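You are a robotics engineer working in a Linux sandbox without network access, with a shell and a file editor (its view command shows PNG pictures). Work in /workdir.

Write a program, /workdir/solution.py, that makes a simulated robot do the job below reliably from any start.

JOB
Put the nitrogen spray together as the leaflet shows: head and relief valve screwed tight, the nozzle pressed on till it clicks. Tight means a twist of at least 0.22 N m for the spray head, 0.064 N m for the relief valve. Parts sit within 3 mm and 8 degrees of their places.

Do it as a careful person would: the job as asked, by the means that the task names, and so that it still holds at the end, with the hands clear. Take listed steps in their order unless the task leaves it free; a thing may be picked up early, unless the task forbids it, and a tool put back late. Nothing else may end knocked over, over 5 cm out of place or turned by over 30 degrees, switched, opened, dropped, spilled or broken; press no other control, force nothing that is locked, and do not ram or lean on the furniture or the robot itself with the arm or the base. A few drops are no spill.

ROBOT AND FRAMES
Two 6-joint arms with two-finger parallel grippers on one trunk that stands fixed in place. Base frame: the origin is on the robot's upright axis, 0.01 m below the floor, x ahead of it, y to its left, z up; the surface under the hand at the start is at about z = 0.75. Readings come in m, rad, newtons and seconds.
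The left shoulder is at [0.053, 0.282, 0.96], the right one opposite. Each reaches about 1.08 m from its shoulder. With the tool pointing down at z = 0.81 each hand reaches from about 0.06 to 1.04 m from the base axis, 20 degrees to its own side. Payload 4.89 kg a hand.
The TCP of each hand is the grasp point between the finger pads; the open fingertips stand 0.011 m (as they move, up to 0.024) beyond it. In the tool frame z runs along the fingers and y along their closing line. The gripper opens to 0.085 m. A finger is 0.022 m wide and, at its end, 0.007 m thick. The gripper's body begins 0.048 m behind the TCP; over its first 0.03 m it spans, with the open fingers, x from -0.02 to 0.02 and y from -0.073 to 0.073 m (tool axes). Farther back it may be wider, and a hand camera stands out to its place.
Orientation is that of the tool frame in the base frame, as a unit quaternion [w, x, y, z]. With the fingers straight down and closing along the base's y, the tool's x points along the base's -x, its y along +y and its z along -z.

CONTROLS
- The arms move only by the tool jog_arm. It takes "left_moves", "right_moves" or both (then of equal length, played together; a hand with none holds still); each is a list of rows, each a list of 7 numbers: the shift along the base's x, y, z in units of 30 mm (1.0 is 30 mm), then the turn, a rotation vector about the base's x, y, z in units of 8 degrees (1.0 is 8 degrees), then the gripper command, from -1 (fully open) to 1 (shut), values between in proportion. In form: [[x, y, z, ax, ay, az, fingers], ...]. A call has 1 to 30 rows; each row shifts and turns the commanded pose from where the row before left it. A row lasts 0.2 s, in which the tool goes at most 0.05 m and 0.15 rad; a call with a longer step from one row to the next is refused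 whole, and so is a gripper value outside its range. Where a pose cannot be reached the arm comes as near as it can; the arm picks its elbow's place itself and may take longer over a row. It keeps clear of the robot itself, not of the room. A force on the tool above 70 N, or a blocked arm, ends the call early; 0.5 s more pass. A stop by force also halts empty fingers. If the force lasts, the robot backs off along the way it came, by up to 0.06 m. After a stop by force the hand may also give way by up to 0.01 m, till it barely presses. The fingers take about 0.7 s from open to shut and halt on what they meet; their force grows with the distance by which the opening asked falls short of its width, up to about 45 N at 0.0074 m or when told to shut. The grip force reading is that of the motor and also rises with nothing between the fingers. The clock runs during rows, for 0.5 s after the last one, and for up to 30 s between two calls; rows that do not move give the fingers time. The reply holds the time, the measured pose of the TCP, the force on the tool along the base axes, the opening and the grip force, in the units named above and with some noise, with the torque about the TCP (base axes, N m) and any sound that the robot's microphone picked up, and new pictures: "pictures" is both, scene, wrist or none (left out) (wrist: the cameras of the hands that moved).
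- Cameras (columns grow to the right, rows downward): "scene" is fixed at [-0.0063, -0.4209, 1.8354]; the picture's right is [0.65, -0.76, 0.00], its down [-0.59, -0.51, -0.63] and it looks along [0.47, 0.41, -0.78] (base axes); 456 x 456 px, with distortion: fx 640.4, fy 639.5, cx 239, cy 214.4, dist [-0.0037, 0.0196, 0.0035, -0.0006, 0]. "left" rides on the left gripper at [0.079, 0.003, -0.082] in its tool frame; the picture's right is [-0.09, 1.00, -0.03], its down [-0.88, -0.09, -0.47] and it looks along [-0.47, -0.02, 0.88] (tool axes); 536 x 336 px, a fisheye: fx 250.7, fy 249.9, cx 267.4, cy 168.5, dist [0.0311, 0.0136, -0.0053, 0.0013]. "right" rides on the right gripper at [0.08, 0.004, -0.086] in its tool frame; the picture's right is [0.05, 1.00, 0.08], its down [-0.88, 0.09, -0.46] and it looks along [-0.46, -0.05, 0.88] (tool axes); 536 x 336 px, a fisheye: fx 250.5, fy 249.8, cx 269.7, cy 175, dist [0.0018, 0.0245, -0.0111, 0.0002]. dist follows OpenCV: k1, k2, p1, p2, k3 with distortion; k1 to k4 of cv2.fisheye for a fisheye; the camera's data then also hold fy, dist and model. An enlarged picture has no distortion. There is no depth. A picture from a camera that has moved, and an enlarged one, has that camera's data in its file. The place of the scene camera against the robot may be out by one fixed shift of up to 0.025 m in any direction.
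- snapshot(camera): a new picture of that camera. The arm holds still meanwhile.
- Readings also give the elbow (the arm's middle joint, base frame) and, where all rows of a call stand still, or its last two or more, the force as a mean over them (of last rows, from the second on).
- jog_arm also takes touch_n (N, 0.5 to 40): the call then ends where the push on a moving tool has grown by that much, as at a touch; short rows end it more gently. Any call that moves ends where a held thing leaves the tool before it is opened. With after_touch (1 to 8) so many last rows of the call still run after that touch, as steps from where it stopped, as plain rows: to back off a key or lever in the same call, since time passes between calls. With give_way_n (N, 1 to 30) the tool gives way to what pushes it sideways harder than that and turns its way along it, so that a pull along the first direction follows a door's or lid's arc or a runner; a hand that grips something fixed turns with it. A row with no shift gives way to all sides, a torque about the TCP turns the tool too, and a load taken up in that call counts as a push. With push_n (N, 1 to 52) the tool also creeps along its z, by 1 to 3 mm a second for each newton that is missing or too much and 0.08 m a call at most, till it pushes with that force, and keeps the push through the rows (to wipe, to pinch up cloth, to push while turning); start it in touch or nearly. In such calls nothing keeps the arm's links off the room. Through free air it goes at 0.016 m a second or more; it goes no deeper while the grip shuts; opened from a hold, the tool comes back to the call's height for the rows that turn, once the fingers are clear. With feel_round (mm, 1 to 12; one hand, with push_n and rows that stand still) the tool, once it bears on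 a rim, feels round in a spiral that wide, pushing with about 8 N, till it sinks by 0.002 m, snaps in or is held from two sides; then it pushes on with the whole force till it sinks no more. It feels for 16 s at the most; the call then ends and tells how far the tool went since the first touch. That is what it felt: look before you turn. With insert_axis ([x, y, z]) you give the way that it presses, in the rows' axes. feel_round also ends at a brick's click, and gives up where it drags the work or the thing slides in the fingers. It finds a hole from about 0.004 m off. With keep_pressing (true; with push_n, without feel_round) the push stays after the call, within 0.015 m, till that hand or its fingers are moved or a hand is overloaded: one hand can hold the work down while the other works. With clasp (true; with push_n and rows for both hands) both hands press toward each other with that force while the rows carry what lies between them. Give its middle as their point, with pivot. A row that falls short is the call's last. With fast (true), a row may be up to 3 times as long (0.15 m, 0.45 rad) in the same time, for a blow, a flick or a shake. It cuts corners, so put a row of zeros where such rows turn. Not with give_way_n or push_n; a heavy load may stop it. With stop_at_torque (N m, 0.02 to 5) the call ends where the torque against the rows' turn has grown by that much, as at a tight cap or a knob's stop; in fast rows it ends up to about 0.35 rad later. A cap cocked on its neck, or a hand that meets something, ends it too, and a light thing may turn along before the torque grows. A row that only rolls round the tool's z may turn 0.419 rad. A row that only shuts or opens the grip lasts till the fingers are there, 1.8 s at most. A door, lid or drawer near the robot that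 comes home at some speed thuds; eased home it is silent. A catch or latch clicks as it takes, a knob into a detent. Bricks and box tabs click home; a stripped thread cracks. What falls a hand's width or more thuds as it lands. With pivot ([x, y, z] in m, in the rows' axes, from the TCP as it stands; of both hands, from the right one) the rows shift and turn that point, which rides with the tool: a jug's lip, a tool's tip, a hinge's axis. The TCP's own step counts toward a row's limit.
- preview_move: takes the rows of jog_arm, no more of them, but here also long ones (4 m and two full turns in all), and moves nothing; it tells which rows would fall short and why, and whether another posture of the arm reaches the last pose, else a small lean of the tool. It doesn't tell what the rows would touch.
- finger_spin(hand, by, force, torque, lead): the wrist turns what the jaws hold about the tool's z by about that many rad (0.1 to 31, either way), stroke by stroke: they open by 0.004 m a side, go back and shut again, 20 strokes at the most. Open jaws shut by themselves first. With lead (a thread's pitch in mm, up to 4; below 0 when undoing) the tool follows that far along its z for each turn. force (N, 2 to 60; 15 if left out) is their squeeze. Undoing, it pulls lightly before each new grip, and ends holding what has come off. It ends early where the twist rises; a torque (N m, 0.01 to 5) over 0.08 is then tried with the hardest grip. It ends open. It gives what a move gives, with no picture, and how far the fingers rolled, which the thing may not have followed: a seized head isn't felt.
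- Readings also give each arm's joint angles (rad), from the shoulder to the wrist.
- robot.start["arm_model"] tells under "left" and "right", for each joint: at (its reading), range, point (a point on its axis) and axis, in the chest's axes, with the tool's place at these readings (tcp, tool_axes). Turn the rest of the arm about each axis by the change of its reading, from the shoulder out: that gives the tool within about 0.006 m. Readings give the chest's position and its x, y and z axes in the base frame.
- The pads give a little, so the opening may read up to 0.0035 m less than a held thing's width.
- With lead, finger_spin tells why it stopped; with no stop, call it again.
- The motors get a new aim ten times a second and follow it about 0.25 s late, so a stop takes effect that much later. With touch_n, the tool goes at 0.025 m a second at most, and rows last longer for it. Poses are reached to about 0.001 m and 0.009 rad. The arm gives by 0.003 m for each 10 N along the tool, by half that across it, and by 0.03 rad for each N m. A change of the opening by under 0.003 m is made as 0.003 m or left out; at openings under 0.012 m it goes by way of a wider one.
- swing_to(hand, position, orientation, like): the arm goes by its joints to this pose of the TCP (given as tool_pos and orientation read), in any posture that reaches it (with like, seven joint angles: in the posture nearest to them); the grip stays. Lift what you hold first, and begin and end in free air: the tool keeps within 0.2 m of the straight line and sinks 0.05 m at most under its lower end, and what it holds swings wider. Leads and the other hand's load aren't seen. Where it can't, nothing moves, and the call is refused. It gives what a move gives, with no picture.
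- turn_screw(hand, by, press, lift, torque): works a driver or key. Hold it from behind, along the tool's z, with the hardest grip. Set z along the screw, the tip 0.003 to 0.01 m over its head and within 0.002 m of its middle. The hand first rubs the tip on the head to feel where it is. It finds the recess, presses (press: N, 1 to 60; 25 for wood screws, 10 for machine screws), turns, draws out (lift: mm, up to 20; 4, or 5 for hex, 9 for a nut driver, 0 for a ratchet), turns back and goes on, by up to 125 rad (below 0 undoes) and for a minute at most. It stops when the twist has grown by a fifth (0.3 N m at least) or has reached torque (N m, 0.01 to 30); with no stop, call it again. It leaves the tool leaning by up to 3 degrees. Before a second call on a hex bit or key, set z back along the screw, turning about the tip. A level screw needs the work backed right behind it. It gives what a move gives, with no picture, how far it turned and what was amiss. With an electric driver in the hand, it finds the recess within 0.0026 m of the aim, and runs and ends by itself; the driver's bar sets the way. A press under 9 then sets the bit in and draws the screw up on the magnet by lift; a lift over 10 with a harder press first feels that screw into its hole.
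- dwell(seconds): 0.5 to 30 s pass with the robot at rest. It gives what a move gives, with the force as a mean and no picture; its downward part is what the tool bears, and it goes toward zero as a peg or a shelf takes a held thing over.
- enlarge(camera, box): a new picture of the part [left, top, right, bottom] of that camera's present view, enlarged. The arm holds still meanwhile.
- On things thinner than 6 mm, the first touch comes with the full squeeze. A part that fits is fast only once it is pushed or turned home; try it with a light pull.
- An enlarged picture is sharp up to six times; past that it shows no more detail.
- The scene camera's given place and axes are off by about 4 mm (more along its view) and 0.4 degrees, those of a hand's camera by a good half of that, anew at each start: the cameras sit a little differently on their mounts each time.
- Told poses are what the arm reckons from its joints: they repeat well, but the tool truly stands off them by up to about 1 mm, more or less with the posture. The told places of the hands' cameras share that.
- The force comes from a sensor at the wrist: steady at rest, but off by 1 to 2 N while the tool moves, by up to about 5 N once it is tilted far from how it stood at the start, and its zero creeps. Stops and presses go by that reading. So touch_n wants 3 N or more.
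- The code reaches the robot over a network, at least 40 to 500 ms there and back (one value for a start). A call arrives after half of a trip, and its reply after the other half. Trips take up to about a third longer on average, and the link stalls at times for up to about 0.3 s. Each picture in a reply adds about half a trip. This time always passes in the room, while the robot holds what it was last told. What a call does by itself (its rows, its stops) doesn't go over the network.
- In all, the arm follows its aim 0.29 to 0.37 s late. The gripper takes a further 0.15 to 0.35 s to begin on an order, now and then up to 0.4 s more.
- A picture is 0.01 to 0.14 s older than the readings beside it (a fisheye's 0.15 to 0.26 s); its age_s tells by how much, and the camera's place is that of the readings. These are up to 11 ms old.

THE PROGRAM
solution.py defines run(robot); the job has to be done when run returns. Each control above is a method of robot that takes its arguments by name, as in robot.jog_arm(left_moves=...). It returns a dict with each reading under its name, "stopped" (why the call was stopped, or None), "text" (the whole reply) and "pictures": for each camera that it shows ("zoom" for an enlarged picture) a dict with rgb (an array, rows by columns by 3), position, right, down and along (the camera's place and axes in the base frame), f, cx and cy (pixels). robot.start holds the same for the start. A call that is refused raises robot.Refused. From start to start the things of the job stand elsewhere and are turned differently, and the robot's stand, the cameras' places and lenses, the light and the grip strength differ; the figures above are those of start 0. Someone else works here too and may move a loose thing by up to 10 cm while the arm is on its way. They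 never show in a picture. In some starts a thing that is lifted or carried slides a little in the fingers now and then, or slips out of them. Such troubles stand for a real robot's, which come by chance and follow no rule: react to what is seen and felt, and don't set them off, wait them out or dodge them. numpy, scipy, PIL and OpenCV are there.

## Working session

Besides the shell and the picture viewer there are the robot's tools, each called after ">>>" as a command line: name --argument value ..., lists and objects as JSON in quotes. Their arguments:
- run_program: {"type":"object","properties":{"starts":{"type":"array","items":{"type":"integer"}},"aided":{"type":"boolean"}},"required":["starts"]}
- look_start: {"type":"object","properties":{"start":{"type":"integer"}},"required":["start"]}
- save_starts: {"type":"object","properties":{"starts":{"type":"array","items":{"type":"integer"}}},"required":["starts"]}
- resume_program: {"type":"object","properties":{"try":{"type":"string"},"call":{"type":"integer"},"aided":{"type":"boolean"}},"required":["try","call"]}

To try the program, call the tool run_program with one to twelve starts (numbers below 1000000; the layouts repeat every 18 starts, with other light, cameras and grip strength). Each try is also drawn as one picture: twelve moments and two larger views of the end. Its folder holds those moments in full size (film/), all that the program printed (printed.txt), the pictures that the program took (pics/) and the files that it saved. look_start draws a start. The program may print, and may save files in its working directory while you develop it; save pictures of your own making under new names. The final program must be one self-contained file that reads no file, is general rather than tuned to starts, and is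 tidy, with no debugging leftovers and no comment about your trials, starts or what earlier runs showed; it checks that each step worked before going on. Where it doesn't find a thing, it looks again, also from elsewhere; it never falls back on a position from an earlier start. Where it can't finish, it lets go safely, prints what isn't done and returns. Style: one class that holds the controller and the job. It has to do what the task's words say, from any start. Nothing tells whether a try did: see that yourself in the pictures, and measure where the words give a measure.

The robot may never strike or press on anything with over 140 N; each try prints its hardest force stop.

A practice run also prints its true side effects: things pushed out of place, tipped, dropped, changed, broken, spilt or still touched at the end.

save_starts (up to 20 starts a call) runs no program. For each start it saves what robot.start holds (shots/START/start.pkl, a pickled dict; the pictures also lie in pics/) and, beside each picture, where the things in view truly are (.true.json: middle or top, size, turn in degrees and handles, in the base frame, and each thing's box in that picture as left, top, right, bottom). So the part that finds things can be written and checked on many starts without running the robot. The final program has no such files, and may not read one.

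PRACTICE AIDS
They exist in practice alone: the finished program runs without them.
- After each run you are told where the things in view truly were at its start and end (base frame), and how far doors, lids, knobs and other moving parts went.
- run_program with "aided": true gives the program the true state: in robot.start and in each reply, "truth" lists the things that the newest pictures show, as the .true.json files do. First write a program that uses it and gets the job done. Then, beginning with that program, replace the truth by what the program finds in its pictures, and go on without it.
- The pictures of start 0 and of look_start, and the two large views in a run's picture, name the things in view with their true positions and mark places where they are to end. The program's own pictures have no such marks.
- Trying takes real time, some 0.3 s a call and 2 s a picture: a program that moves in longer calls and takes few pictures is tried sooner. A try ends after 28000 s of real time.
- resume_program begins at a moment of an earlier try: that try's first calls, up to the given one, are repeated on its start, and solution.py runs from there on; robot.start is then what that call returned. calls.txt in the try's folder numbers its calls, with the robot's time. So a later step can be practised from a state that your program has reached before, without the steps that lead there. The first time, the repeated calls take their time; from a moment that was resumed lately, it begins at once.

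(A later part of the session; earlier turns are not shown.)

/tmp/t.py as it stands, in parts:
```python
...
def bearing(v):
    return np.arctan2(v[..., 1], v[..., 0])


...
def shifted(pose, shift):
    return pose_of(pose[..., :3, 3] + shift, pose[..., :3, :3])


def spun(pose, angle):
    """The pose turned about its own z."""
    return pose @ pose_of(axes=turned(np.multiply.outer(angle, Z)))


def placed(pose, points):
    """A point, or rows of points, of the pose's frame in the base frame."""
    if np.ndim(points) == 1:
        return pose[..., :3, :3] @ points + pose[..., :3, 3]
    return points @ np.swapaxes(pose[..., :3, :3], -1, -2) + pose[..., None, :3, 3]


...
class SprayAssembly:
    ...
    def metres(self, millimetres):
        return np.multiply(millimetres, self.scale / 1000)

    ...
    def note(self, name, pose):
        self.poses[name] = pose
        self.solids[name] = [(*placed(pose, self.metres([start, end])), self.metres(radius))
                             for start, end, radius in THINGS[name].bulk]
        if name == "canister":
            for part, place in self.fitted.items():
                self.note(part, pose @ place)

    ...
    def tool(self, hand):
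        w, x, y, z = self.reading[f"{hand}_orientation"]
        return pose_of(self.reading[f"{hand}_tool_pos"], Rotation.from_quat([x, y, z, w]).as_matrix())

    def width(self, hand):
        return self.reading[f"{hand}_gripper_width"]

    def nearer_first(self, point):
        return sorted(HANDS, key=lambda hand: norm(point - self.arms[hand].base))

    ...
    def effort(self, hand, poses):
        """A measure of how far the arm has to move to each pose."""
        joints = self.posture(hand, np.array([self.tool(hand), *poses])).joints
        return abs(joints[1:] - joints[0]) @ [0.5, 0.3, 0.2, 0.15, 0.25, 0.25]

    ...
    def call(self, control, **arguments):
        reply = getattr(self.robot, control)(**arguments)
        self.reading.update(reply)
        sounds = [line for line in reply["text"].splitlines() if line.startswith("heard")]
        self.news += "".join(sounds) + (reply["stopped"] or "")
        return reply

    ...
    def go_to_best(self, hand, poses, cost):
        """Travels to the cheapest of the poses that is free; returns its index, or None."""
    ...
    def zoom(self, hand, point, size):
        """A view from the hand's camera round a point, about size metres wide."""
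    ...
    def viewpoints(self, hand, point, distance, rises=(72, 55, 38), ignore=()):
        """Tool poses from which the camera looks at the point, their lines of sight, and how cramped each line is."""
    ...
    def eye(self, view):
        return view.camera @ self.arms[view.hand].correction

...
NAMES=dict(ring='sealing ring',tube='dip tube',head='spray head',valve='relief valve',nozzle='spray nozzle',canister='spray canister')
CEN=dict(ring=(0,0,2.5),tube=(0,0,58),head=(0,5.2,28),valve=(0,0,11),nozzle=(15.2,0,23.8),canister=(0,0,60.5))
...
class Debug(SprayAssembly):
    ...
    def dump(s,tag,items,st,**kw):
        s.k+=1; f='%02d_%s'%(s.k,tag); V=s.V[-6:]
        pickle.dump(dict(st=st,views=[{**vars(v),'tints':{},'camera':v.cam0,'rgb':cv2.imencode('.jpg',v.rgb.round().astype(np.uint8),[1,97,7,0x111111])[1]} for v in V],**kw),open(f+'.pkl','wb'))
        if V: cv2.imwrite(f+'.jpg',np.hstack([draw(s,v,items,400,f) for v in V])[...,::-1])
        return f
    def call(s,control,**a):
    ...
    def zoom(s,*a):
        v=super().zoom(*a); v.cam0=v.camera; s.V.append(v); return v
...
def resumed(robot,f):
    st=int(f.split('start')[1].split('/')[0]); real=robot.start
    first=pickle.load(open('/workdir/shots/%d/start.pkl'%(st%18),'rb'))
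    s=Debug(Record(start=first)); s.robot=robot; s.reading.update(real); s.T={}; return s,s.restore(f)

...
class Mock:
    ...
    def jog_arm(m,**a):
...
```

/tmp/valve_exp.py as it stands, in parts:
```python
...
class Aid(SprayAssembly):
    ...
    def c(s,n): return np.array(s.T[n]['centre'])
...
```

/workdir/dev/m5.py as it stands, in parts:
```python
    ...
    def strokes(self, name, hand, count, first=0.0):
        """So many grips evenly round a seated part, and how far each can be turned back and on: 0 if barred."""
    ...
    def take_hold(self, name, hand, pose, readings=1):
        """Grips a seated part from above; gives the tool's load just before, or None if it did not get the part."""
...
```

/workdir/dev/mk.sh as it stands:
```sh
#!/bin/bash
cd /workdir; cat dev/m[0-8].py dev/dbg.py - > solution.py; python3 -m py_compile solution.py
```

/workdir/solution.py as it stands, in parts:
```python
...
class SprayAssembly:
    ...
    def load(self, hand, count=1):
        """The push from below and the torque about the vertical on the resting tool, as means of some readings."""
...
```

>>> resume_program --try "047_start70" --call 350 --aided true

```text
start 70: the program ran to its end; ended at 881 s after 61 calls; force stops 0; side effects: none; picture: runs/049_start70/film.png
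truly, at the start (base frame, m): sealing ring middle [0.699, 0.091, 0.758], turned -77.0 degrees; dip tube middle [0.828, 0.129, 0.757], turned -154.0 degrees; spray head middle [0.82, 0.003, 0.774], turned -17.0 degrees; relief valve middle [0.697, 0.182, 0.756], turned -114.0 degrees; spray nozzle middle [0.692, -0.184, 0.748], turned 110.0 degrees; yellow lead middle [0.557, 0.405, 0.743]; spray canister middle [0.743, -0.041, 0.805], turned -76.0 degrees; yellow plug middle [0.559, 0.518, 0.747], turned 143.0 degrees; black lead middle [0.701, 0.492, 0.745]; yellow plug middle [0.509, 0.513, 0.747], turned 34.0 degrees; black plug middle [0.631, 0.535, 0.747], turned -102.0 degrees; black plug middle [0.624, 0.575, 0.748], turned -12.0 degrees
truly, at the end (base frame, m): sealing ring middle [0.746, -0.04, 0.849], turned -90.0 degrees; dip tube middle [0.747, -0.04, 0.824], turned 57.0 degrees; spray head middle [0.746, -0.036, 0.877], turned 16.0 degrees; relief valve middle [0.731, -0.045, 0.905], turned 139.0 degrees; spray nozzle middle [0.692, -0.184, 0.748], turned 111.0 degrees; spray canister middle [0.747, -0.041, 0.805], turned -77.0 degrees; nitrogen spray board middle [0.78, -0.031, 0.792], turned -76.0 degrees; nitrogen spray leaflet middle [1.001, 0.091, 0.872], turned -76.0 degrees; yellow plug middle [0.559, 0.518, 0.747], turned 143.0 degrees; yellow plug middle [0.509, 0.513, 0.747], turned 34.0 degrees; black plug middle [0.624, 0.575, 0.748], turned -12.0 degrees; black plug middle [0.631, 0.535, 0.747], turned -102.0 degrees; yellow lead middle [0.557, 0.405, 0.743]; black lead middle [0.701, 0.492, 0.745]
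yaw canister/head/valve [-82.0, 3.0, 107.0]
UNDO valve 0.11 0.10 0.12 0.09 0.12 0.12 0.10 0.08 0.11 0.06 0.06 0.06
yaw canister/head/valve [-80.0, 6.0, 129.0]
UNDO head 0.33 0.34 0.34 0.20 0.18 0.17 0.14 0.12 0.09 0.06
yaw canister/head/valve [-77.0, 16.0, 139.0]
```

```bash
cd /workdir; cp dev/final_047.py solution.py; md5sum solution.py runs/047_start60/solution.py
```

```text
3ce02b8adfbf48684a7d681220b59d7c  solution.py
3ce02b8adfbf48684a7d681220b59d7c  runs/047_start60/solution.py
```

```bash
cd /workdir; for d in runs/041_start*; do echo "== $d"; awk '/MOUNTED head/{f=1} /MOUNTED valve/{f=0} f' $d/log.txt | grep 'tighten\|UNDO\|  run .* True\|TRUE' | sed 's/tilt 0 \[[^]]*\]//g' | cut -c1-150; done; ls runs | tr '\n' ' ' | cut -c1-1500
```

```text
== runs/041_start18
 194  422s   run left True 54 of 180 z 165.4 [0.9 0.4 -0.5] F [1.0, -0.2, -0.2] T [0.0, -0.06, -0.04] w 0.0536
 209  444s   tighten 0.442 zero 0.008 7 36 33 48 2deg F [-6.7, 3.6, 44.5] [0.9 -0.3 -2.3]
 219  461s   TRUE canister [0.61, 0.027, 0.818] yaw -98.0 | head [0.612, 0.023, 0.894] yaw -157.0 |
 244  492s UNDO head 37 43 36 28 23 16 13 11 9 8
 254  514s   run left True 7 of 310 z 165.3 [0.2 0.0 -0.1] F [1.1, 0.5, -0.2] T [-0.01, 0.0, -0.03] w 0.0536
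 271  532s   tighten 0.427 zero 0.003 3 30 47 1deg F [-7.5, 2.6, 43.5] [0.8 -0.2 -2.5]
 281  551s   TRUE canister [0.609, 0.031, 0.818] yaw -96.0 | head [0.611, 0.026, 0.894] yaw -156.0 |
== runs/041_start19
== runs/041_start20
 236  604s   run left True 87 of 180 z 167.2 [1.0 -0.3 -0.7] F [-0.4, 0.2, 1.2] T [-0.06, 0.13, -0.02] w 0.0505
 260  640s   tighten 0.248 zero 0.022 -0 4 5 4 5 7 9 7 14 15 16 24 29 11deg F [-1.7, 0.4, 44.3] [1.8 -0.9 -2.8]
 281  669s   tighten 0.340 zero 0.010 2 29 38 2deg F [-4.0, 0.2, 43.8] [0.4 -0.3 -2.5]
 291  687s   TRUE canister [0.743, 0.082, 0.811] yaw 75.0 | head [0.744, 0.086, 0.883] yaw -9.0 |
 316  726s UNDO head 29 29 31 23 20 16 -1 7 6 7
 326  751s   run left True 35 of 270 z 166.9 [0.1 -0.4 -0.2] F [1.9, -0.6, 1.0] T [-0.07, 0.09, 0.05] w 0.0505
 343  773s   tighten 0.367 zero 0.003 -3 18 22 26 32 41 4deg F [-4.4, 3.0, 44.7] [1.0 -0.5 -3.2]
 353  792s   TRUE canister [0.746, 0.08, 0.811] yaw 55.0 | head [0.748, 0.084, 0.883] yaw -32.0 |
== runs/041_start21
 310  812s   run right True 50 of 180 z 165.7 [0.2 0.4 -0.4] F [1.1, -0.4, 1.0] T [0.12, -0.03, -0.07] w 0.0539
 326  839s   tighten 0.393 zero -0.003 0 24 25 32 43 3deg F [-5.0, -2.4, 45.6] [0.8 0.4 -2.9]
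 336  860s   TRUE canister [0.784, -0.004, 0.811] yaw 92.0 | head [0.789, -0.005, 0.888] yaw -108.0 |
 360  898s UNDO head 36 31 23 16 13 13 9 6 6 5
 370  922s   run right True 6 of 315 z 165.1 [0.4 -0.3 -0.1] F [1.1, -1.4, 0.3] T [0.12, -0.1, -0.04] w 0.0539
 384  943s   tighten 0.495 zero -0.005 -0 20 54 1deg F [-5.8, -2.2, 44.2] [0.6 -0.1 -2.9]
 394  962s   TRUE canister [0.786, -0.003, 0.811] yaw 96.0 | head [0.791, -0.004, 0.888] yaw -105.0 |
== runs/041_start22
 260  596s   run right True 61 of 180 z 167.3 [0.4 -0.5 -0.4] F [0.5, -0.8, 0.2] T [0.17, -0.07, -0.02] w 0.05
 276  621s   tighten 0.403 zero -0.013 5 26 38 44 2deg F [-5.6, -5.4, 44.0] [0.4 0.3 -2.7]
 286  638s   TRUE canister [0.788, -0.026, 0.801] yaw 99.0 | head [0.783, -0.024, 0.873] yaw 63.0 |
 310  669s UNDO head 40 36 31 24 20 18 12 12 10 6
 320  691s   run right True 4 of 305 z 167.3 [0.4 -0.7 -0.3] F [1.7, -1.7, -0.5] T [0.13, -0.1, -0.05] w 0.05
 340  714s   tighten 0.387 zero -0.007 3 19 23 23 28 32 32 36 43 8deg F [-5.6, -5.1, 45.5] [1.0 0.3 -2.8]
 350  730s   TRUE canister [0.791, -0.024, 0.801] yaw 101.0 | head [0.787, -0.022, 0.873] yaw 60.0 |
== runs/041_start23
 278  701s   run left True 36 of 180 z 166.1 [0.2 0.0 -0.3] F [1.6, -0.4, 0.1] T [-0.01, 0.2, -0.07] w 0.0521
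 294  726s   tighten 0.373 zero -0.003 5 29 29 31 41 3deg F [-4.9, 4.1, 45.5] [1.3 0.0 -2.0]
 304  744s   TRUE canister [0.766, 0.114, 0.808] yaw 93.0 | head [0.77, 0.111, 0.882] yaw -129.0 |
 331  785s UNDO head 36 32 26 24 17 15 13 11 -1 7
 341  809s   run left True 34 of 330 z 166.2 [0.3 0.0 -0.3] F [2.3, -0.3, 0.9] T [-0.07, 0.14, -0.04] w 0.0521
 354  826s   tighten 0.383 zero -0.003 2 42 0deg F [-2.9, 3.3, 43.8] [0.5 -0.3 -1.9]
 364  845s   TRUE canister [0.768, 0.113, 0.808] yaw 74.0 | head [0.77, 0.109, 0.882] yaw -149.0 |
== runs/041_start24
 235  536s   run left True 29 of 185 z 167.0 [0.3 -0.2 -0.3] F [1.0, 0.6, 0.9] T [-0.02, -0.03, -0.06] w 0.0505
 257  560s   tighten 0.367 zero -0.007 -1 18 23 19 32 33 39 39 39 7deg F [-3.6, 4.0, 44.6] [2.4 -0.3 -2.8]
 267  577s   TRUE canister [0.696, 0.004, 0.81] yaw -82.0 | head [0.7, 0.001, 0.882] yaw -130.0 |
 291  605s UNDO head 26 39 28 24 18 21 14 15 15 9
 302  621s   run left True 4 of 155 z 166.9 [0.2 -0.1 0.0] F [1.0, 0.4, 1.0] T [-0.04, 0.05, -0.02] w 0.0505
 322  644s   tighten 0.383 zero -0.003 -2 31 42 1deg F [-6.6, 2.8, 43.5] [0.6 -0.3 -3.1]
 332  661s   TRUE canister [0.699, 0.004, 0.81] yaw -78.0 | head [0.703, 0.001, 0.882] yaw -125.0 |
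== runs/041_start26
 199  487s   run left True 89 of 180 z 165.6 [1.3 0.7 -0.8] F [0.7, -0.6, 0.9] T [0.03, 0.03, -0.09] w 0.0537
 214  511s   tighten 0.375 zero 0.005 6 36 42 1deg F [-4.7, 1.3, 43.0] [0.5 -0.3 -3.8]
 224  529s   TRUE canister [0.744, 0.177, 0.811] yaw 99.0 | head [0.744, 0.172, 0.888] yaw -175.0 |
 248  563s UNDO head 44 33 26 19 15 17 15 12 11 9
 258  586s   run left True 7 of 280 z 164.8 [0.5 -0.4 0.0] F [0.0, -0.1, 2.6] T [0.01, -0.1, -0.13] w 0.054
 272  604s   tighten 0.413 zero -0.013 7 34 45 1deg F [-7.0, 0.3, 43.2] [0.5 -0.3 -2.7]
 282  621s   TRUE canister [0.745, 0.177, 0.811] yaw 101.0 | head [0.745, 0.172, 0.888] yaw -174.0 |
== runs/041_start28
 207  490s   run right True 178 of 180 z 166.3 [0.5 0.3 -1.2] F [0.3, -0.3, 1.4] T [-0.06, 0.0, -0.09] w 0.0521
 228  519s   tighten 0.397 zero -0.017 -7 15 15 17 22 32 37 44 6deg F [-3.5, -0.5, 44.0] [1.2 1.1 -2.8]
 238  537s   TRUE canister [0.783, -0.037, 0.814] yaw 93.0 | head [0.787, -0.034, 0.889] yaw -58.0 |
 264  570s UNDO head 22 18 15 16 16 14 10 10 7 9
 274  586s   run right True 6 of 185 z 166.4 [0.2 0.0 0.0] F [1.1, 0.2, 0.9] T [-0.04, 0.0, -0.06] w 0.0525
 293  608s   tighten 0.392 zero -0.022 -8 25 18 25 29 29 38 43 6deg F [-3.9, -1.0, 44.9] [1.0 1.2 -1.6]
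 303  627s   TRUE canister [0.785, -0.035, 0.814] yaw 95.0 | head [0.789, -0.033, 0.889] yaw -60.0 |
== runs/041_start32
 243  573s   run right True 40 of 180 z 167.3 [0.2 0.0 -0.3] F [0.7, -0.5, 1.9] T [-0.04, 0.01, -0.06] w 0.0504
 262  598s   tighten 0.427 zero 0.023 -2 22 25 31 34 39 37 47 6deg F [-5.7, -1.4, 46.0] [1.5 1.0 -1.2]
 272  615s   TRUE canister [0.775, -0.107, 0.806] yaw -87.0 | head [0.78, -0.108, 0.878] yaw -105.0 |
 297  648s UNDO head 27 36 34 38 29 21 23 19 16 15
 309  671s   run right True 2 of 325 z 167.5 [0.4 -0.2 -0.1] F [1.1, -0.2, 1.4] T [0.0, -0.05, -0.03] w 0.0504
 331  695s   tighten 0.392 zero 0.008 1 20 21 24 29 24 28 35 37 43 8deg F [-5.3, -2.3, 44.6] [1.7 1.0 -2.1]
 341  710s   TRUE canister [0.779, -0.106, 0.806] yaw -84.0 | head [0.784, -0.107, 0.878] yaw -106.0 |
== runs/041_start34
 204  491s   run right True 115 of 180 z 167.1 [0.5 -0.3 -0.6] F [0.0, -1.4, 1.2] T [-0.12, 0.17, -0.02] w 0.0504
 219  514s   tighten 0.415 zero 0.005 -2 30 34 46 2deg F [-4.9, -1.6, 43.7] [0.5 0.8 -1.7]
 229  531s   TRUE canister [0.746, -0.041, 0.805] yaw -78.0 | head [0.745, -0.037, 0.877] yaw 8.0 |
 256  567s UNDO head 31 41 33 26 23 18 15 12 12 9
 267  590s   run right True 0 of 250 z 167.2 [0.1 -0.2 -0.1] F [0.8, -0.2, 1.0] T [-0.12, 0.02, -0.04] w 0.0508
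 281  608s   tighten 0.358 zero -0.018 5 30 40 1deg F [-6.1, -3.3, 45.0] [0.2 0.4 -1.5]
 291  625s   TRUE canister [0.743, -0.044, 0.805] yaw -67.0 | head [0.742, -0.039, 0.877] yaw 15.0 |
== runs/041_start35
 213  538s   run right True 46 of 180 z 166.6 [0.2 0.0 -0.4] F [-0.2, 0.0, 0.5] T [-0.04, -0.12, -0.05] w 0.052
 228  564s   tighten 0.455 zero 0.005 -4 20 50 1deg F [-4.7, -1.5, 45.1] [0.7 -0.1 -2.5]
 238  582s   TRUE canister [0.816, -0.041, 0.803] yaw 86.0 | head [0.811, -0.04, 0.878] yaw 78.0 |
 262  619s UNDO head 19 42 38 33 24 20 18 14 12 12
 273  644s   run right True 4 of 325 z 166.2 [-0.2 0.7 -0.1] F [-0.6, 0.4, 0.7] T [0.07, -0.2, -0.06] w 0.052
 286  662s   tighten 0.362 zero 0.008 -2 40 0deg F [-5.3, -2.4, 43.3] [0.4 0.2 -1.8]
 296  681s   TRUE canister [0.818, -0.04, 0.803] yaw 92.0 | head [0.813, -0.039, 0.877] yaw 83.0 |
002_start1 003_start1 004_start1 005_start1 006_start0 006_start14 006_start17 007_start1 007_start10 007_start11 007_start12 007_start14 007_start15 007_start17 007_start2 007_start3 007_start6 007_start8 007_start9 008_start1 009_start1 010_start1 011_start1 012_start1 013_start1 014_start1 015_start1 016_start1 017_start1 018_start1 019_start1 020_start1 021_start1 022_start0 022_start2 023_start0 024_start0 024_start2 025_start0 026_start0 026_start3 026_start4 027_start0 028_start0 029_start0 029_start1 029_start2 029_start3 029_start4 029_start5 029_start6 029_start7 030_start0 030_start1 030_start2 030_start3 030_start4 030_start6 031_start10 031_start11 031_start12 031_start13 031_start14 031_start15 031_start17 031_start5 031_start6 031_start7 031_start8 031_start9 032_start14 033_start14 034_start14 035_start14 036_start14 037_start14 038_start22 038_start26 038_start28 038_start31 038_start34 038_start35 039_start22 039_start26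 039_start31 039_start35 040_start22 040_start26 040_start35 041_start18 041_start19 041_start20 041_start21 041_start22 041_start23 041_start24 041_start26 041_start28 041_start32 041_start34 041_start35 042_start36 042_start37 042_start38 042_start39 042_start40 042_start41 042_start42 042_start43 042_start44 042_start45 042_start46 042_start47 043_start36 044_start48 044_start49 044_start50 044_start51 044_start52 044_start53 044_start54 044_start55 044_start56 044_start57 044_start58 044_start59 045_start57 046_start57 047_start60 047_sta
```

```bash
cd /workdir; for d in runs/03[2-9]_* runs/040_*; do if grep -q '^head\|^valve' $d/printed.txt 2>/dev/null; then echo == $d; cut -c1-500 $d/printed.txt | head -14; fi; done; sed -n 200,250p runs/047_start68/calls.txt | awk '{printf "%s:%s%s ",$1,$2,($4=="enlarge"?"*":"")}'
```

```text
== runs/032_start14
head -1 -0:-25 -1:-25 -2:-26 -3:-23 -4:-16 -6:-15 -6:-12 -7:-12 -9:-9 -10:-3 -11:-6 -12:-8 -13:-8 -14:-8 -15:-11 -16:-12 -17:-9 -17:-9 -18:-7 -20:-10 -21:-10 -22:-9 -22:-6 -24:-7 -25:-8 -26:-8 -26:-7 -27:-7 -29:-8 -30:-8
== runs/033_start14
head 1 0:29 1:36 2:42 3:45 4:52 5:29 6:53 7:52 8:67 9:59 10:65 11:72 12:72 13:71 14:71 15:72 16:73 16:74 18:80 19:74 19:70 20:82 21:71 23:80 24:69 24:79 25:73 27:71 28:65 28:78 30:80 31:72 32:77 33:78 34:67 35:76 36:70 36:77 38:82 39:69
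== runs/034_start14
valve -1 -1:-8 -2:-10 -3:-10 -4:-12 -5:-13 -5:-12 -6:-12 -7:-13 -9:-13 -10:-11 -11:-12 -12:-12 -13:-11 -13:-9 -15:-11 -16:-12 -17:-9 -18:-10 -19:-8 -20:-8 -21:-8 -22:-9 -23:-9 -24:-8 -24:-5 -26:-6 -27:-7 -28:-5 -29:-6 -30:-5 -31:-4 -32:-4 -33:-5 -34:-4 -35:-1 -36:-5 -37:-2 -38:0 -39:-2 -40:-5 -41:-4 -42:-4 -43:-1 -44:-1 -45:-3
== runs/035_start14
valve 2 2:-6 4:-9 6:-4 8:-3 10:6 12:20 13:22 16:27 18:17 19:25 21:36 23:30 25:22 28:12 29:31 32:22 33:27 35:34 37:35 39:39 41:29 43:24 45:31 47:34 49:41 51:30 53:37 55:24 57:39 59:45 61:44 63:49 65:48 67:39 69:46 71:39 73:45 75:46 77:35 80:28
== runs/036_start14
valve -4 -4:-8 -8:-9 -12:-11 -16:-8 -20:-6 -24:1 -28:-2 -32:1 -36:-2 -40:-1 -44:0 -48:1 -52:-2 -56:1 -60:-1 -64:0 -68:0 -72:1 -76:-1 -80:-1 -84:0 -88:-2 -92:-1 -96:-1 -100:-2 -104:1 -108:-1 -112:0
== runs/037_start14
valve 2 2:8 4:5 6:4 8:6 10:8 12:5 14:8 16:8 18:16 20:8 21:18 24:20 25:18 28:16 29:20 32:14 33:25 36:14 38:12 39:18 42:22 44:20 [0.1 0.4 -1.8] 
[-140.0, 141.0, 111.0]
valve -5 39:-10 34:-6 29:-11 24:-12 19:-11 14:-8 9:-5 4:-2 -1:-2 -6:-5 -11:-2 -16:-2 -21:-4 -26:-2 -31:-2 -36:-2 -41:-4 -46:-2 -51:-2 -56:-2 -61:-5 -66:-1 -71:-4 -76:-2 [0.2 0.2 -1.9] 
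[-138.0, 143.0, -142.0]
200:479.7 201:486.1 202:486.2* 203:487.5 204:488.7 205:491.0 206:494.7 207:496.3 208:502.6 209:502.7* 210:504.1 211:505.3 212:506.5 213:507.5 214:508.5 215:509.5 216:510.5 217:511.5 218:513.8 219:515.6 220:516.6 221:517.6 222:519.6 223:521.2 224:522.2 225:524.0 226:527.5 227:527.6* 228:531.1 229:531.2* 230:534.7 231:534.8* 232:536.7 233:542.9 234:543.0* 235:545.7 236:545.8* 237:550.5 238:550.6* 239:554.8 240:558.6 241:558.7* 242:564.4 243:569.3 244:569.4* 245:572.3 246:572.4* 247:575.3 248:575.4* 249:579.9 250:584.3 
```

```bash
cd /workdir; tail -c 330 runs/033_start14/printed.txt; tail -c 200 runs/035_start14/printed.txt; cd dev; cat > t8.py <<'E'

def run(robot):
    r=robot.start; h='left' if r['left_finger_force']>10 else 'right'
    print(h,r[h+'_contact_force'],r[h+'_wrist_torque'])
    def yaw(r): w,x,y,z=r[h+'_orientation']; return np.degrees(bearing(Rotation.from_quat([x,y,z,w]).as_matrix()[:,0]))
    y0=yaw(r)
    def step(deg,rest=0,push=45):
        r=robot.jog_arm(**{h+'_moves':[[0,0,0,0,0,-deg/8,1]]+[[0,0,0,0,0,0,1]]*rest},push_n=push)
        return '%.1f:%.2f%s'%(y0-yaw(r),r[h+'_wrist_torque'][2],''.join(l for l in r['text'].split('\n') if 'heard' in l))
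    print('still',*[step(0) for _ in range(5)])
    print('still long',*[step(0,4) for _ in range(3)])
    for k in range(5): print('on',step(1),step(0),step(0))
    print('back',*[step(-.5) for _ in range(20)])
    print('on, resting',*[step(1,3) for _ in range(10)])
E
./mk.sh < t8.py
```

```text
head 1 0:29 1:36 2:42 3:45 4:52 5:29 6:53 7:52 8:67 9:59 10:65 11:72 12:72 13:71 14:71 15:72 16:73 16:74 18:80 19:74 19:70 20:82 21:71 23:80 24:69 24:79 25:73 27:71 28:65 28:78 30:80 31:72 32:77 33:78 34:67 35:76 36:70 36:77 38:82 39:69
2 16:27 18:17 19:25 21:36 23:30 25:22 28:12 29:31 32:22 33:27 35:34 37:35 39:39 41:29 43:24 45:31 47:34 49:41 51:30 53:37 55:24 57:39 59:45 61:44 63:49 65:48 67:39 69:46 71:39 73:45 75:46 77:35 80:28
```

>>> resume_program --try "047_start68" --call 221

```text
start 68: the program ran to its end; ended at 580 s after 53 calls; force stops 0; side effects: cryo head is still touched; picture: runs/050_start68/film.png
truly, at the start (base frame, m): sealing ring middle [0.747, 0.026, 0.76], turned -97.0 degrees; dip tube middle [0.886, -0.048, 0.759], turned -4.0 degrees; spray head middle [0.824, 0.126, 0.776], turned 2.0 degrees; relief valve middle [0.791, -0.021, 0.758], turned 157.0 degrees; spray nozzle middle [0.679, -0.138, 0.747], turned -44.0 degrees; spray canister middle [0.772, -0.11, 0.806], turned -81.0 degrees; nitrogen spray board middle [0.808, -0.104, 0.794], turned -81.0 degrees; yellow lead middle [0.55, 0.434, 0.745]; black plug middle [0.666, 0.46, 0.749], turned -135.0 degrees
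truly, at the end (base frame, m): sealing ring middle [0.779, -0.104, 0.85], turned 105.0 degrees; spray head middle [0.783, -0.106, 0.878], turned -106.0 degrees; relief valve middle [0.792, -0.022, 0.758], turned -124.0 degrees; spray nozzle middle [0.679, -0.138, 0.747], turned -44.0 degrees; spray canister middle [0.778, -0.105, 0.806], turned -86.0 degrees; nitrogen spray board middle [0.809, -0.104, 0.794], turned -81.0 degrees; nitrogen spray leaflet middle [1.045, 0.015, 0.867], turned -86.0 degrees; yellow plug middle [0.597, 0.529, 0.749], turned -50.0 degrees; yellow plug middle [0.632, 0.52, 0.749], turned -31.0 degrees; yellow lead middle [0.55, 0.434, 0.745]; black plug middle [0.666, 0.46, 0.749], turned -135.0 degrees; black plug middle [0.747, 0.54, 0.749], turned 171.0 degrees
right [-6.8, -1.3, 44.9] [-0.23, 0.15, 0.42]
still 0.5:0.21 0.6:0.12 0.7:0.07 0.8:0.03 0.8:0.02
still long 0.8:0.01 0.8:0.01 0.8:0.01
on 1.2:0.36 1.4:0.17 1.5:0.09
on 2.0:0.39 2.4:0.21 2.5:0.10
on 3.0:0.40 3.3:0.22 3.6:0.11
on 3.9:0.42 4.4:0.20 4.5:0.12
on 5.0:0.39 5.3:0.22 5.5:0.12
back 5.7:0.07 5.4:-0.18 5.1:-0.36 4.6:-0.34 4.2:-0.37 3.7:-0.32 3.1:-0.34 2.6:-0.34 2.3:-0.35 1.7:-0.34 1.3:-0.33 0.8:-0.35 0.2:-0.33 -0.2:-0.43 -0.7:-0.34 -1.3:-0.32 -1.8:-0.38 -2.3:-0.35 -3.0:-0.33 -3.5:-0.32
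on, resting -3.3:0.11 -2.8:0.20 -1.6:0.28 -0.6:0.26 0.3:0.32 1.4:0.34 2.3:0.34 3.2:0.32 4.3:0.34 5.2:0.34
```

```bash
cd /workdir; cp dev/final_047.py solution.py
```

```text
(no output)
```

```bash
cd /workdir; grep -h 'TEXT\|STOP' runs/03[357]_start14/log.txt; cd dev; cat > t9.py <<'E'

def run(robot):
    s,_=resumed(robot,'044_start50/state_248.pkl'); h,o='right','left'
    try:
        s.arms[h].opening=0; s.arms[o].opening=s.width(o)
        p=s.tool(h)[:3,3].copy(); p[2]=s.floor+s.metres(108)
        P,S,C=s.viewpoints(o,p,0.2,(28,),['canister','ring','tube','head'])
        print(s.go_to_best(o,P,0.3*s.effort(o,P)+3*C+5*abs(S[:,2])))
        D=[]
        def step(deg,push,rest=0):
            r=robot.jog_arm(**{h+'_moves':[[0,0,0,0,0,-deg/8,1]]+[[0,0,0,0,0,0,1]]*rest},push_n=push); s.reading.update(r)
            if 'heard' in r['text']: print([l for l in r['text'].split('\n') if 'heard' in l],len(D))
            T=r[h+'_wrist_torque'];F=r[h+'_contact_force']; v=s.zoom(o,p,.1)
            D.append(dict(deg=deg,push=push,T=T,F=F,t=r['time_s'],tool=s.tool(h),cam=v.camera,f=v.f,mid=v.middle,im=cv2.imencode('.png',v.rgb.round().astype(np.uint8))[1]))
        step(0,45,5)
        for deg,push,n in ((-1.5,45,18),(1.5,45,30),(-2,45,22),(0,18,3),(1.5,18,22),(-1.5,18,16)):
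            for k in range(n): step(deg,push)
        pickle.dump(dict(D=D,scale=s.scale,floor=s.floor),open('curve.pkl','wb'))
    except Exception: print(traceback.format_exc(limit=-2))
E
./mk.sh < t9.py
```

```text
(no output)
```

>>> resume_program --try "047_start68" --call 221

```text
start 68: the program ran to its end; ended at 662 s after 226 calls; force stops 0; side effects: cryo head is still touched; cryo head was turned back after it was tightened; picture: runs/051_start68/film.png
truly, at the start (base frame, m): sealing ring middle [0.747, 0.026, 0.76], turned -97.0 degrees; dip tube middle [0.886, -0.048, 0.759], turned -4.0 degrees; spray head middle [0.824, 0.126, 0.776], turned 2.0 degrees; relief valve middle [0.791, -0.021, 0.758], turned 157.0 degrees; spray nozzle middle [0.679, -0.138, 0.747], turned -44.0 degrees; spray canister middle [0.772, -0.11, 0.806], turned -81.0 degrees; nitrogen spray board middle [0.808, -0.104, 0.794], turned -81.0 degrees; yellow lead middle [0.55, 0.434, 0.745]; black plug middle [0.666, 0.46, 0.749], turned -135.0 degrees
truly, at the end (base frame, m): sealing ring middle [0.777, -0.1, 0.85], turned 99.0 degrees; spray head middle [0.781, -0.101, 0.878], turned -90.0 degrees; relief valve middle [0.792, -0.021, 0.758], turned -124.0 degrees; spray nozzle middle [0.679, -0.138, 0.747], turned -44.0 degrees; spray canister middle [0.776, -0.1, 0.806], turned -92.0 degrees; nitrogen spray board middle [0.809, -0.103, 0.794], turned -81.0 degrees; nitrogen spray leaflet middle [1.045, 0.015, 0.867], turned -86.0 degrees; red lead middle [0.725, -0.601, 0.745]
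29
```

```bash
cd /workdir; cp dev/final_047.py solution.py; python3 - <<'E'
import pickle,cv2,numpy as np
d=pickle.load(open('runs/051_start68/curve.pkl','rb')); D=d['D']
print(' '.join('%.0f'%(100*x['T'][2]) for x in D)); print(D[1]['t']-D[0]['t'])
cv2.imwrite('view/a.png',np.hstack([cv2.imdecode(D[k]['im'],1)[...,::-1] for k in (0,18)]))
E
```

```text
0 -47 -32 -22 -18 -14 -11 -9 -9 -9 -8 -8 -9 -9 -7 -7 -3 0 2 3 3 3 3 2 1 3 4 4 9 13 18 27 39 44 57 67 72 71 79 84 88 80 94 101 90 99 93 99 94 -25 -82 -88 -101 -90 -72 -63 -40 -25 -15 -13 -8 -8 -10 -10 -10 -9 -10 -10 -9 -8 -10 -8 -5 -6 1 2 2 2 2 3 4 3 3 2 2 2 3 2 4 7 11 12 25 33 38 45 -40 -39 -20 -19 -15 -10 -7 -7 -7 -8 -6 -7 -6 -8 -7 -8
1.2000000000000455
```

View /workdir/view/a.png

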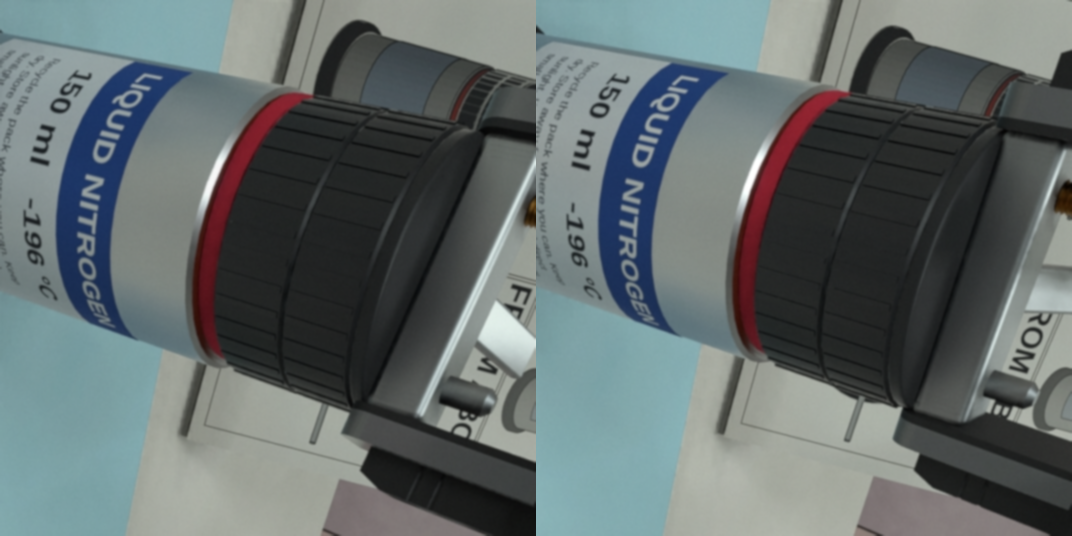

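```bash
cd /workdir; cat > dev/curve.py <<'E'
import pickle,cv2,numpy as np,sys
from scipy import ndimage
d=pickle.load(open(sys.argv[1],'rb')); D=d['D']; sc=d['scale']/1000
a0=np.arctan2(*(D[0]['cam'][:2,3]-D[0]['tool'][:2,3])[::-1]); A=a0+np.radians(np.arange(-40,40,.1))
def un(x,r,z0,z1):
    im=cv2.imdecode(x['im'],1).astype(np.float32).mean(2); Zs=d['floor']+sc*np.arange(z0,z1,.2); c=x['tool'][:3,3]
    P=np.stack(np.broadcast_arrays(c[0]+r*sc*np.cos(A),c[1]+r*sc*np.sin(A),Zs[:,None]),-1); q=(P-x['cam'][:3,3])@x['cam'][:3,:3]
    u=cv2.remap(im,np.float32(x['mid']+x['f']*q[...,:2]/q[...,2:]),None,cv2.INTER_LINEAR); return u-ndimage.gaussian_filter1d(u,30,axis=1)
def sh(a,b,c):
    R=range(c-25,c+26); return R[np.argmax([max((a[5:-5,60:-60]*b[5+j:len(b)-5+j,60+k:len(A)-60+k]).sum() for j in (-2,0,2)) for k in R])]*.1
C=[un(x,29,45,80) for x in D]; H=[un(x,28.2,114,138) for x in D]; c=h=0; last=None
for i in range(1,len(D)):
    c-=sh(C[i-1],C[i],0); h-=sh(H[i-1],H[i],0); k=(D[i]['deg'],D[i]['push'])
    if k!=last: print('\n',k,'can %.1f head %.1f'%(c,h),end=': '); last=k
    print('%.1f:%.0f'%(h-c,100*D[i]['T'][2]),end=' ')
E
python3 dev/curve.py runs/051_start68/curve.pkl
```

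```text
 (-1.5, 45) can -0.4 head -0.8: -0.4:-47 -1.6:-32 -2.9:-22 -4.2:-18 -5.7:-14 -7.2:-11 -8.6:-9 -10.0:-9 -11.4:-9 -12.9:-8 -14.4:-8 -15.8:-9 -17.5:-9 -19.0:-7 -19.0:-7 -18.8:-3 -18.8:0 -18.6:2 
 (1.5, 45) can -3.6 head -21.6: -18.0:3 -16.6:3 -15.1:3 -13.7:3 -11.9:2 -10.5:1 -8.9:3 -7.6:4 -6.2:4 -4.9:9 -3.7:13 -2.3:18 -1.1:27 -0.5:39 0.3:44 0.9:57 1.5:67 2.1:72 2.8:71 3.4:79 3.6:84 3.9:88 4.3:80 4.4:94 4.7:101 4.9:90 5.2:99 5.3:93 5.5:99 5.7:94 
 (-2, 45) can 17.6 head 23.3: 5.7:-25 5.5:-82 5.2:-88 5.0:-101 4.3:-90 3.0:-72 1.9:-63 -0.1:-40 -2.1:-25 -3.8:-15 -5.7:-13 -7.6:-8 -9.8:-8 -11.7:-10 -13.7:-10 -15.9:-10 -17.9:-9 -19.8:-10 -21.8:-10 -23.9:-9 -25.8:-8 -27.7:-10 
 (0, 18) can 7.9 head -20.0: -27.9:-8 -28.0:-5 -28.1:-6 
 (1.5, 18) can 7.9 head -19.1: -27.0:1 -25.3:2 -24.0:2 -22.3:2 -20.6:2 -19.0:3 -17.5:4 -16.0:3 -14.6:3 -13.0:2 -11.2:2 -9.6:2 -8.4:3 -7.0:2 -5.8:4 -4.2:7 -3.0:11 -1.9:12 -0.7:25 0.2:33 1.0:38 1.6:45 
 (-1.5, 18) can 11.5 head 13.1: 1.6:-40 0.4:-39 -1.1:-20 -2.1:-19 -3.9:-15 -5.5:-10 -6.7:-7 -8.4:-7 -9.7:-7 -11.4:-8 -12.9:-6 -14.3:-7 -15.8:-6 -17.4:-8 -18.7:-7 -20.4:-8 
```

```bash
cd /workdir/dev; cat > t10.py <<'E'

def run(robot):
    T={t['name']:t for t in robot.start.get('truth') or []}
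    s,_=resumed(robot,'044_start50/state_398.pkl'); h,o='right','left'
    s.T=T; s.track_canister=lambda *a:True
    def sync():
        s.call('snapshot',camera='scene'); s.fitted={}
        for n in ('canister','ring','head','valve'):
            t=s.T[NAMES[n]]; P=spun(np.eye(4),radians(t['yaw'])); s.note(n,shifted(P,np.array(t['centre'])-placed(P,s.metres(CEN[n]))))
        s.solids.pop('tube',None)
    try:
        sync(); print({k:s.strokes('head',k,2,pi/2)[1:] for k in s.nearer_first(s.poses['head'][:3,3])})
        poses,back,on=s.strokes('head',h,2,pi/2)
        free=s.take_hold('head',h,poses[np.minimum(back,on+1).argmax()],8); print(free,s.width(h))
        p=s.tool(h)[:3,3].copy(); p[2]=s.floor+s.metres(108)
        P,S,C=s.viewpoints(o,p,0.2,(28,),['canister','ring','tube','head'])
        s.go_to_best(o,P,0.3*s.effort(o,P)+3*C+5*abs(S[:,2])+2*S[:,0])
        D=[]
        def step(deg,push,rest=0):
            r=robot.jog_arm(**{h+'_moves':[[0,0,0,0,0,-deg/8,1]]+[[0,0,0,0,0,0,1]]*rest},push_n=push); s.reading.update(r)
            if 'heard' in r['text']: print([l for l in r['text'].split('\n') if 'heard' in l],len(D))
            T=r[h+'_wrist_torque'];F=r[h+'_contact_force']; v=s.zoom(o,p,.1)
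            D.append(dict(deg=deg,push=push,T=T,F=F,t=r['time_s'],tool=s.tool(h),cam=v.camera,f=v.f,mid=v.middle,rel=s.T['spray head']['yaw']-s.T['spray canister']['yaw'],im=cv2.imencode('.png',v.rgb.round().astype(np.uint8))[1]))
        step(0,45,5)
        for deg,push,n in ((-1,45,14),(1.5,45,20),(-1.5,45,14)):
            for k in range(n): step(deg,push)
        print(*[int(x['rel']) for x in D])
        pickle.dump(dict(D=D,scale=s.scale,floor=s.floor),open('curve.pkl','wb'))
    except Exception: print(traceback.format_exc(limit=-2))
E
./mk.sh < t10.py
```

```text
(no output)
```

>>> resume_program --try "047_start68" --call 406 --aided true

```text
start 68: the program ran to its end; ended at 1018 s after 115 calls; force stops 0; side effects: cryo head is still touched; cryo valve is still touched; picture: runs/052_start68/film.png
truly, at the start (base frame, m): sealing ring middle [0.747, 0.026, 0.76], turned -97.0 degrees; dip tube middle [0.886, -0.048, 0.759], turned -4.0 degrees; spray head middle [0.824, 0.126, 0.776], turned 2.0 degrees; relief valve middle [0.791, -0.021, 0.758], turned 157.0 degrees; spray nozzle middle [0.679, -0.138, 0.747], turned -44.0 degrees; spray canister middle [0.772, -0.11, 0.806], turned -81.0 degrees; nitrogen spray board middle [0.808, -0.104, 0.794], turned -81.0 degrees; yellow lead middle [0.55, 0.434, 0.745]; black plug middle [0.666, 0.46, 0.749], turned -135.0 degrees
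truly, at the end (base frame, m): sealing ring middle [0.779, -0.099, 0.85], turned 97.0 degrees; spray head middle [0.783, -0.102, 0.878], turned -110.0 degrees; relief valve middle [0.784, -0.084, 0.905], turned 99.0 degrees; spray nozzle middle [0.679, -0.138, 0.747], turned -44.0 degrees; spray canister middle [0.778, -0.1, 0.806], turned -94.0 degrees; nitrogen spray board middle [0.81, -0.103, 0.794], turned -81.0 degrees; nitrogen spray leaflet middle [1.045, 0.015, 0.867], turned -86.0 degrees; black lead middle [0.775, 0.427, 0.745]
{'right': (array([3.5779, 0.4363]), array([2.1817, 5.3233])), 'left': (array([2.7925, 0.    ]), array([2.8798, 0.    ]))}
namespace(push=np.float64(0.0625), torque=np.float64(-0.00375)) 0.0504
-20 -20 -19 -18 -18 -17 -16 -15 -14 -14 -13 -12 -11 -10 -9 -10 -12 -13 -14 -16 -17 -18 -19 -21 -21 -23 -23 -24 -24 -25 -25 -26 -26 -26 -27 -27 -27 -27 -26 -26 -25 -25 -23 -22 -22 -20 -19 -18 -16
```

```bash
cd /workdir; cp dev/final_047.py solution.py; python3 dev/curve.py runs/052_start68/curve.pkl
```

```text
 (-1, 45) can -0.5 head -1.0: -0.5:-25 -2.1:-26 -2.8:-25 -3.3:-25 -4.2:-18 -5.0:-20 -5.5:-15 -6.0:-16 -7.1:-13 -7.8:-12 -9.3:-12 -10.2:-11 -10.4:-8 -11.9:-9 
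 (1.5, 45) can -1.8 head -12.6: -10.8:1 -8.6:3 -7.9:6 -5.8:8 -5.0:12 -3.2:17 -1.8:18 -0.0:22 1.7:30 3.6:38 5.1:42 6.7:40 8.1:54 9.1:57 10.3:68 10.9:62 12.1:71 13.6:82 14.3:81 15.1:84 
 (-1.5, 45) can 0.0 head 15.2: 15.2:-5 14.5:-65 14.4:-71 13.3:-73 12.7:-73 11.4:-70 9.0:-61 6.8:-55 6.0:-50 4.3:-36 2.6:-31 0.7:-27 -1.2:-21 -2.3:-18 
```

```bash
cd /workdir/dev; sed 's/for deg,push,n in .*/for deg,push,n in ((2,45,10),(3,52,10),(-2,45,18)):/' t10.py > t11.py; ./mk.sh < t11.py
```

```text
(no output)
```

>>> resume_program --try "047_start68" --call 406 --aided true

```text
start 68: the program ran to its end; ended at 1005 s after 94 calls; force stops 0; side effects: cryo head is still touched; cryo valve is still touched; picture: runs/053_start68/film.png
truly, at the start (base frame, m): sealing ring middle [0.747, 0.026, 0.76], turned -97.0 degrees; dip tube middle [0.886, -0.048, 0.759], turned -4.0 degrees; spray head middle [0.824, 0.126, 0.776], turned 2.0 degrees; relief valve middle [0.791, -0.021, 0.758], turned 157.0 degrees; spray nozzle middle [0.679, -0.138, 0.747], turned -44.0 degrees; spray canister middle [0.772, -0.11, 0.806], turned -81.0 degrees; nitrogen spray board middle [0.808, -0.104, 0.794], turned -81.0 degrees; yellow lead middle [0.55, 0.434, 0.745]; black plug middle [0.666, 0.46, 0.749], turned -135.0 degrees
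truly, at the end (base frame, m): sealing ring middle [0.777, -0.098, 0.85], turned 95.0 degrees; spray head middle [0.781, -0.101, 0.878], turned -119.0 degrees; relief valve middle [0.784, -0.084, 0.905], turned 92.0 degrees; spray nozzle middle [0.679, -0.138, 0.747], turned -44.0 degrees; spray canister middle [0.776, -0.099, 0.806], turned -96.0 degrees; nitrogen spray board middle [0.81, -0.104, 0.794], turned -81.0 degrees; nitrogen spray leaflet middle [1.045, 0.015, 0.867], turned -86.0 degrees; black lead middle [0.775, 0.427, 0.745]
{'right': (array([3.5779, 0.4363]), array([2.1817, 5.3233])), 'left': (array([2.7925, 0.    ]), array([2.8798, 0.    ]))}
namespace(push=np.float64(0.5375), torque=np.float64(-0.00875)) 0.0504
-21 -21 -23 -24 -24 -26 -27 -26 -27 -28 -28 -29 -29 -29 -30 -31 -31 -31 -31 -31 -32 -31 -32 -31 -31 -31 -30 -30 -29 -30 -30 -29 -29 -29 -28 -28 -27 -24 -23
```

```bash
cd /workdir; cp dev/final_047.py solution.py; python3 - <<'E'
import pickle
D=pickle.load(open('runs/053_start68/curve.pkl','rb'))['D']
print(' '.join('%d:%.0f'%(x['rel'],100*x['T'][2]) for x in D)); print([x['F'] for x in D[5:21:3]])
E
```

```text
-21:-2 -21:35 -23:42 -24:45 -24:60 -26:74 -27:77 -26:78 -27:81 -28:99 -28:101 -29:76 -29:28 -29:108 -30:125 -31:125 -31:125 -31:109 -31:104 -31:5 -32:37 -31:-38 -32:-73 -31:-84 -31:-92 -31:-88 -30:-90 -30:-89 -29:-101 -30:-102 -30:-89 -29:-101 -29:-93 -29:-99 -28:-101 -28:-96 -27:-77 -24:-65 -23:-56
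[[-3.0, -0.2, 44.8], [-2.1, -0.1, 44.2], [-1.7, -2.5, 47.4], [-2.6, -3.1, 52.0], [-3.5, -2.0, 50.9], [0.4, -0.6, 28.4]]
```

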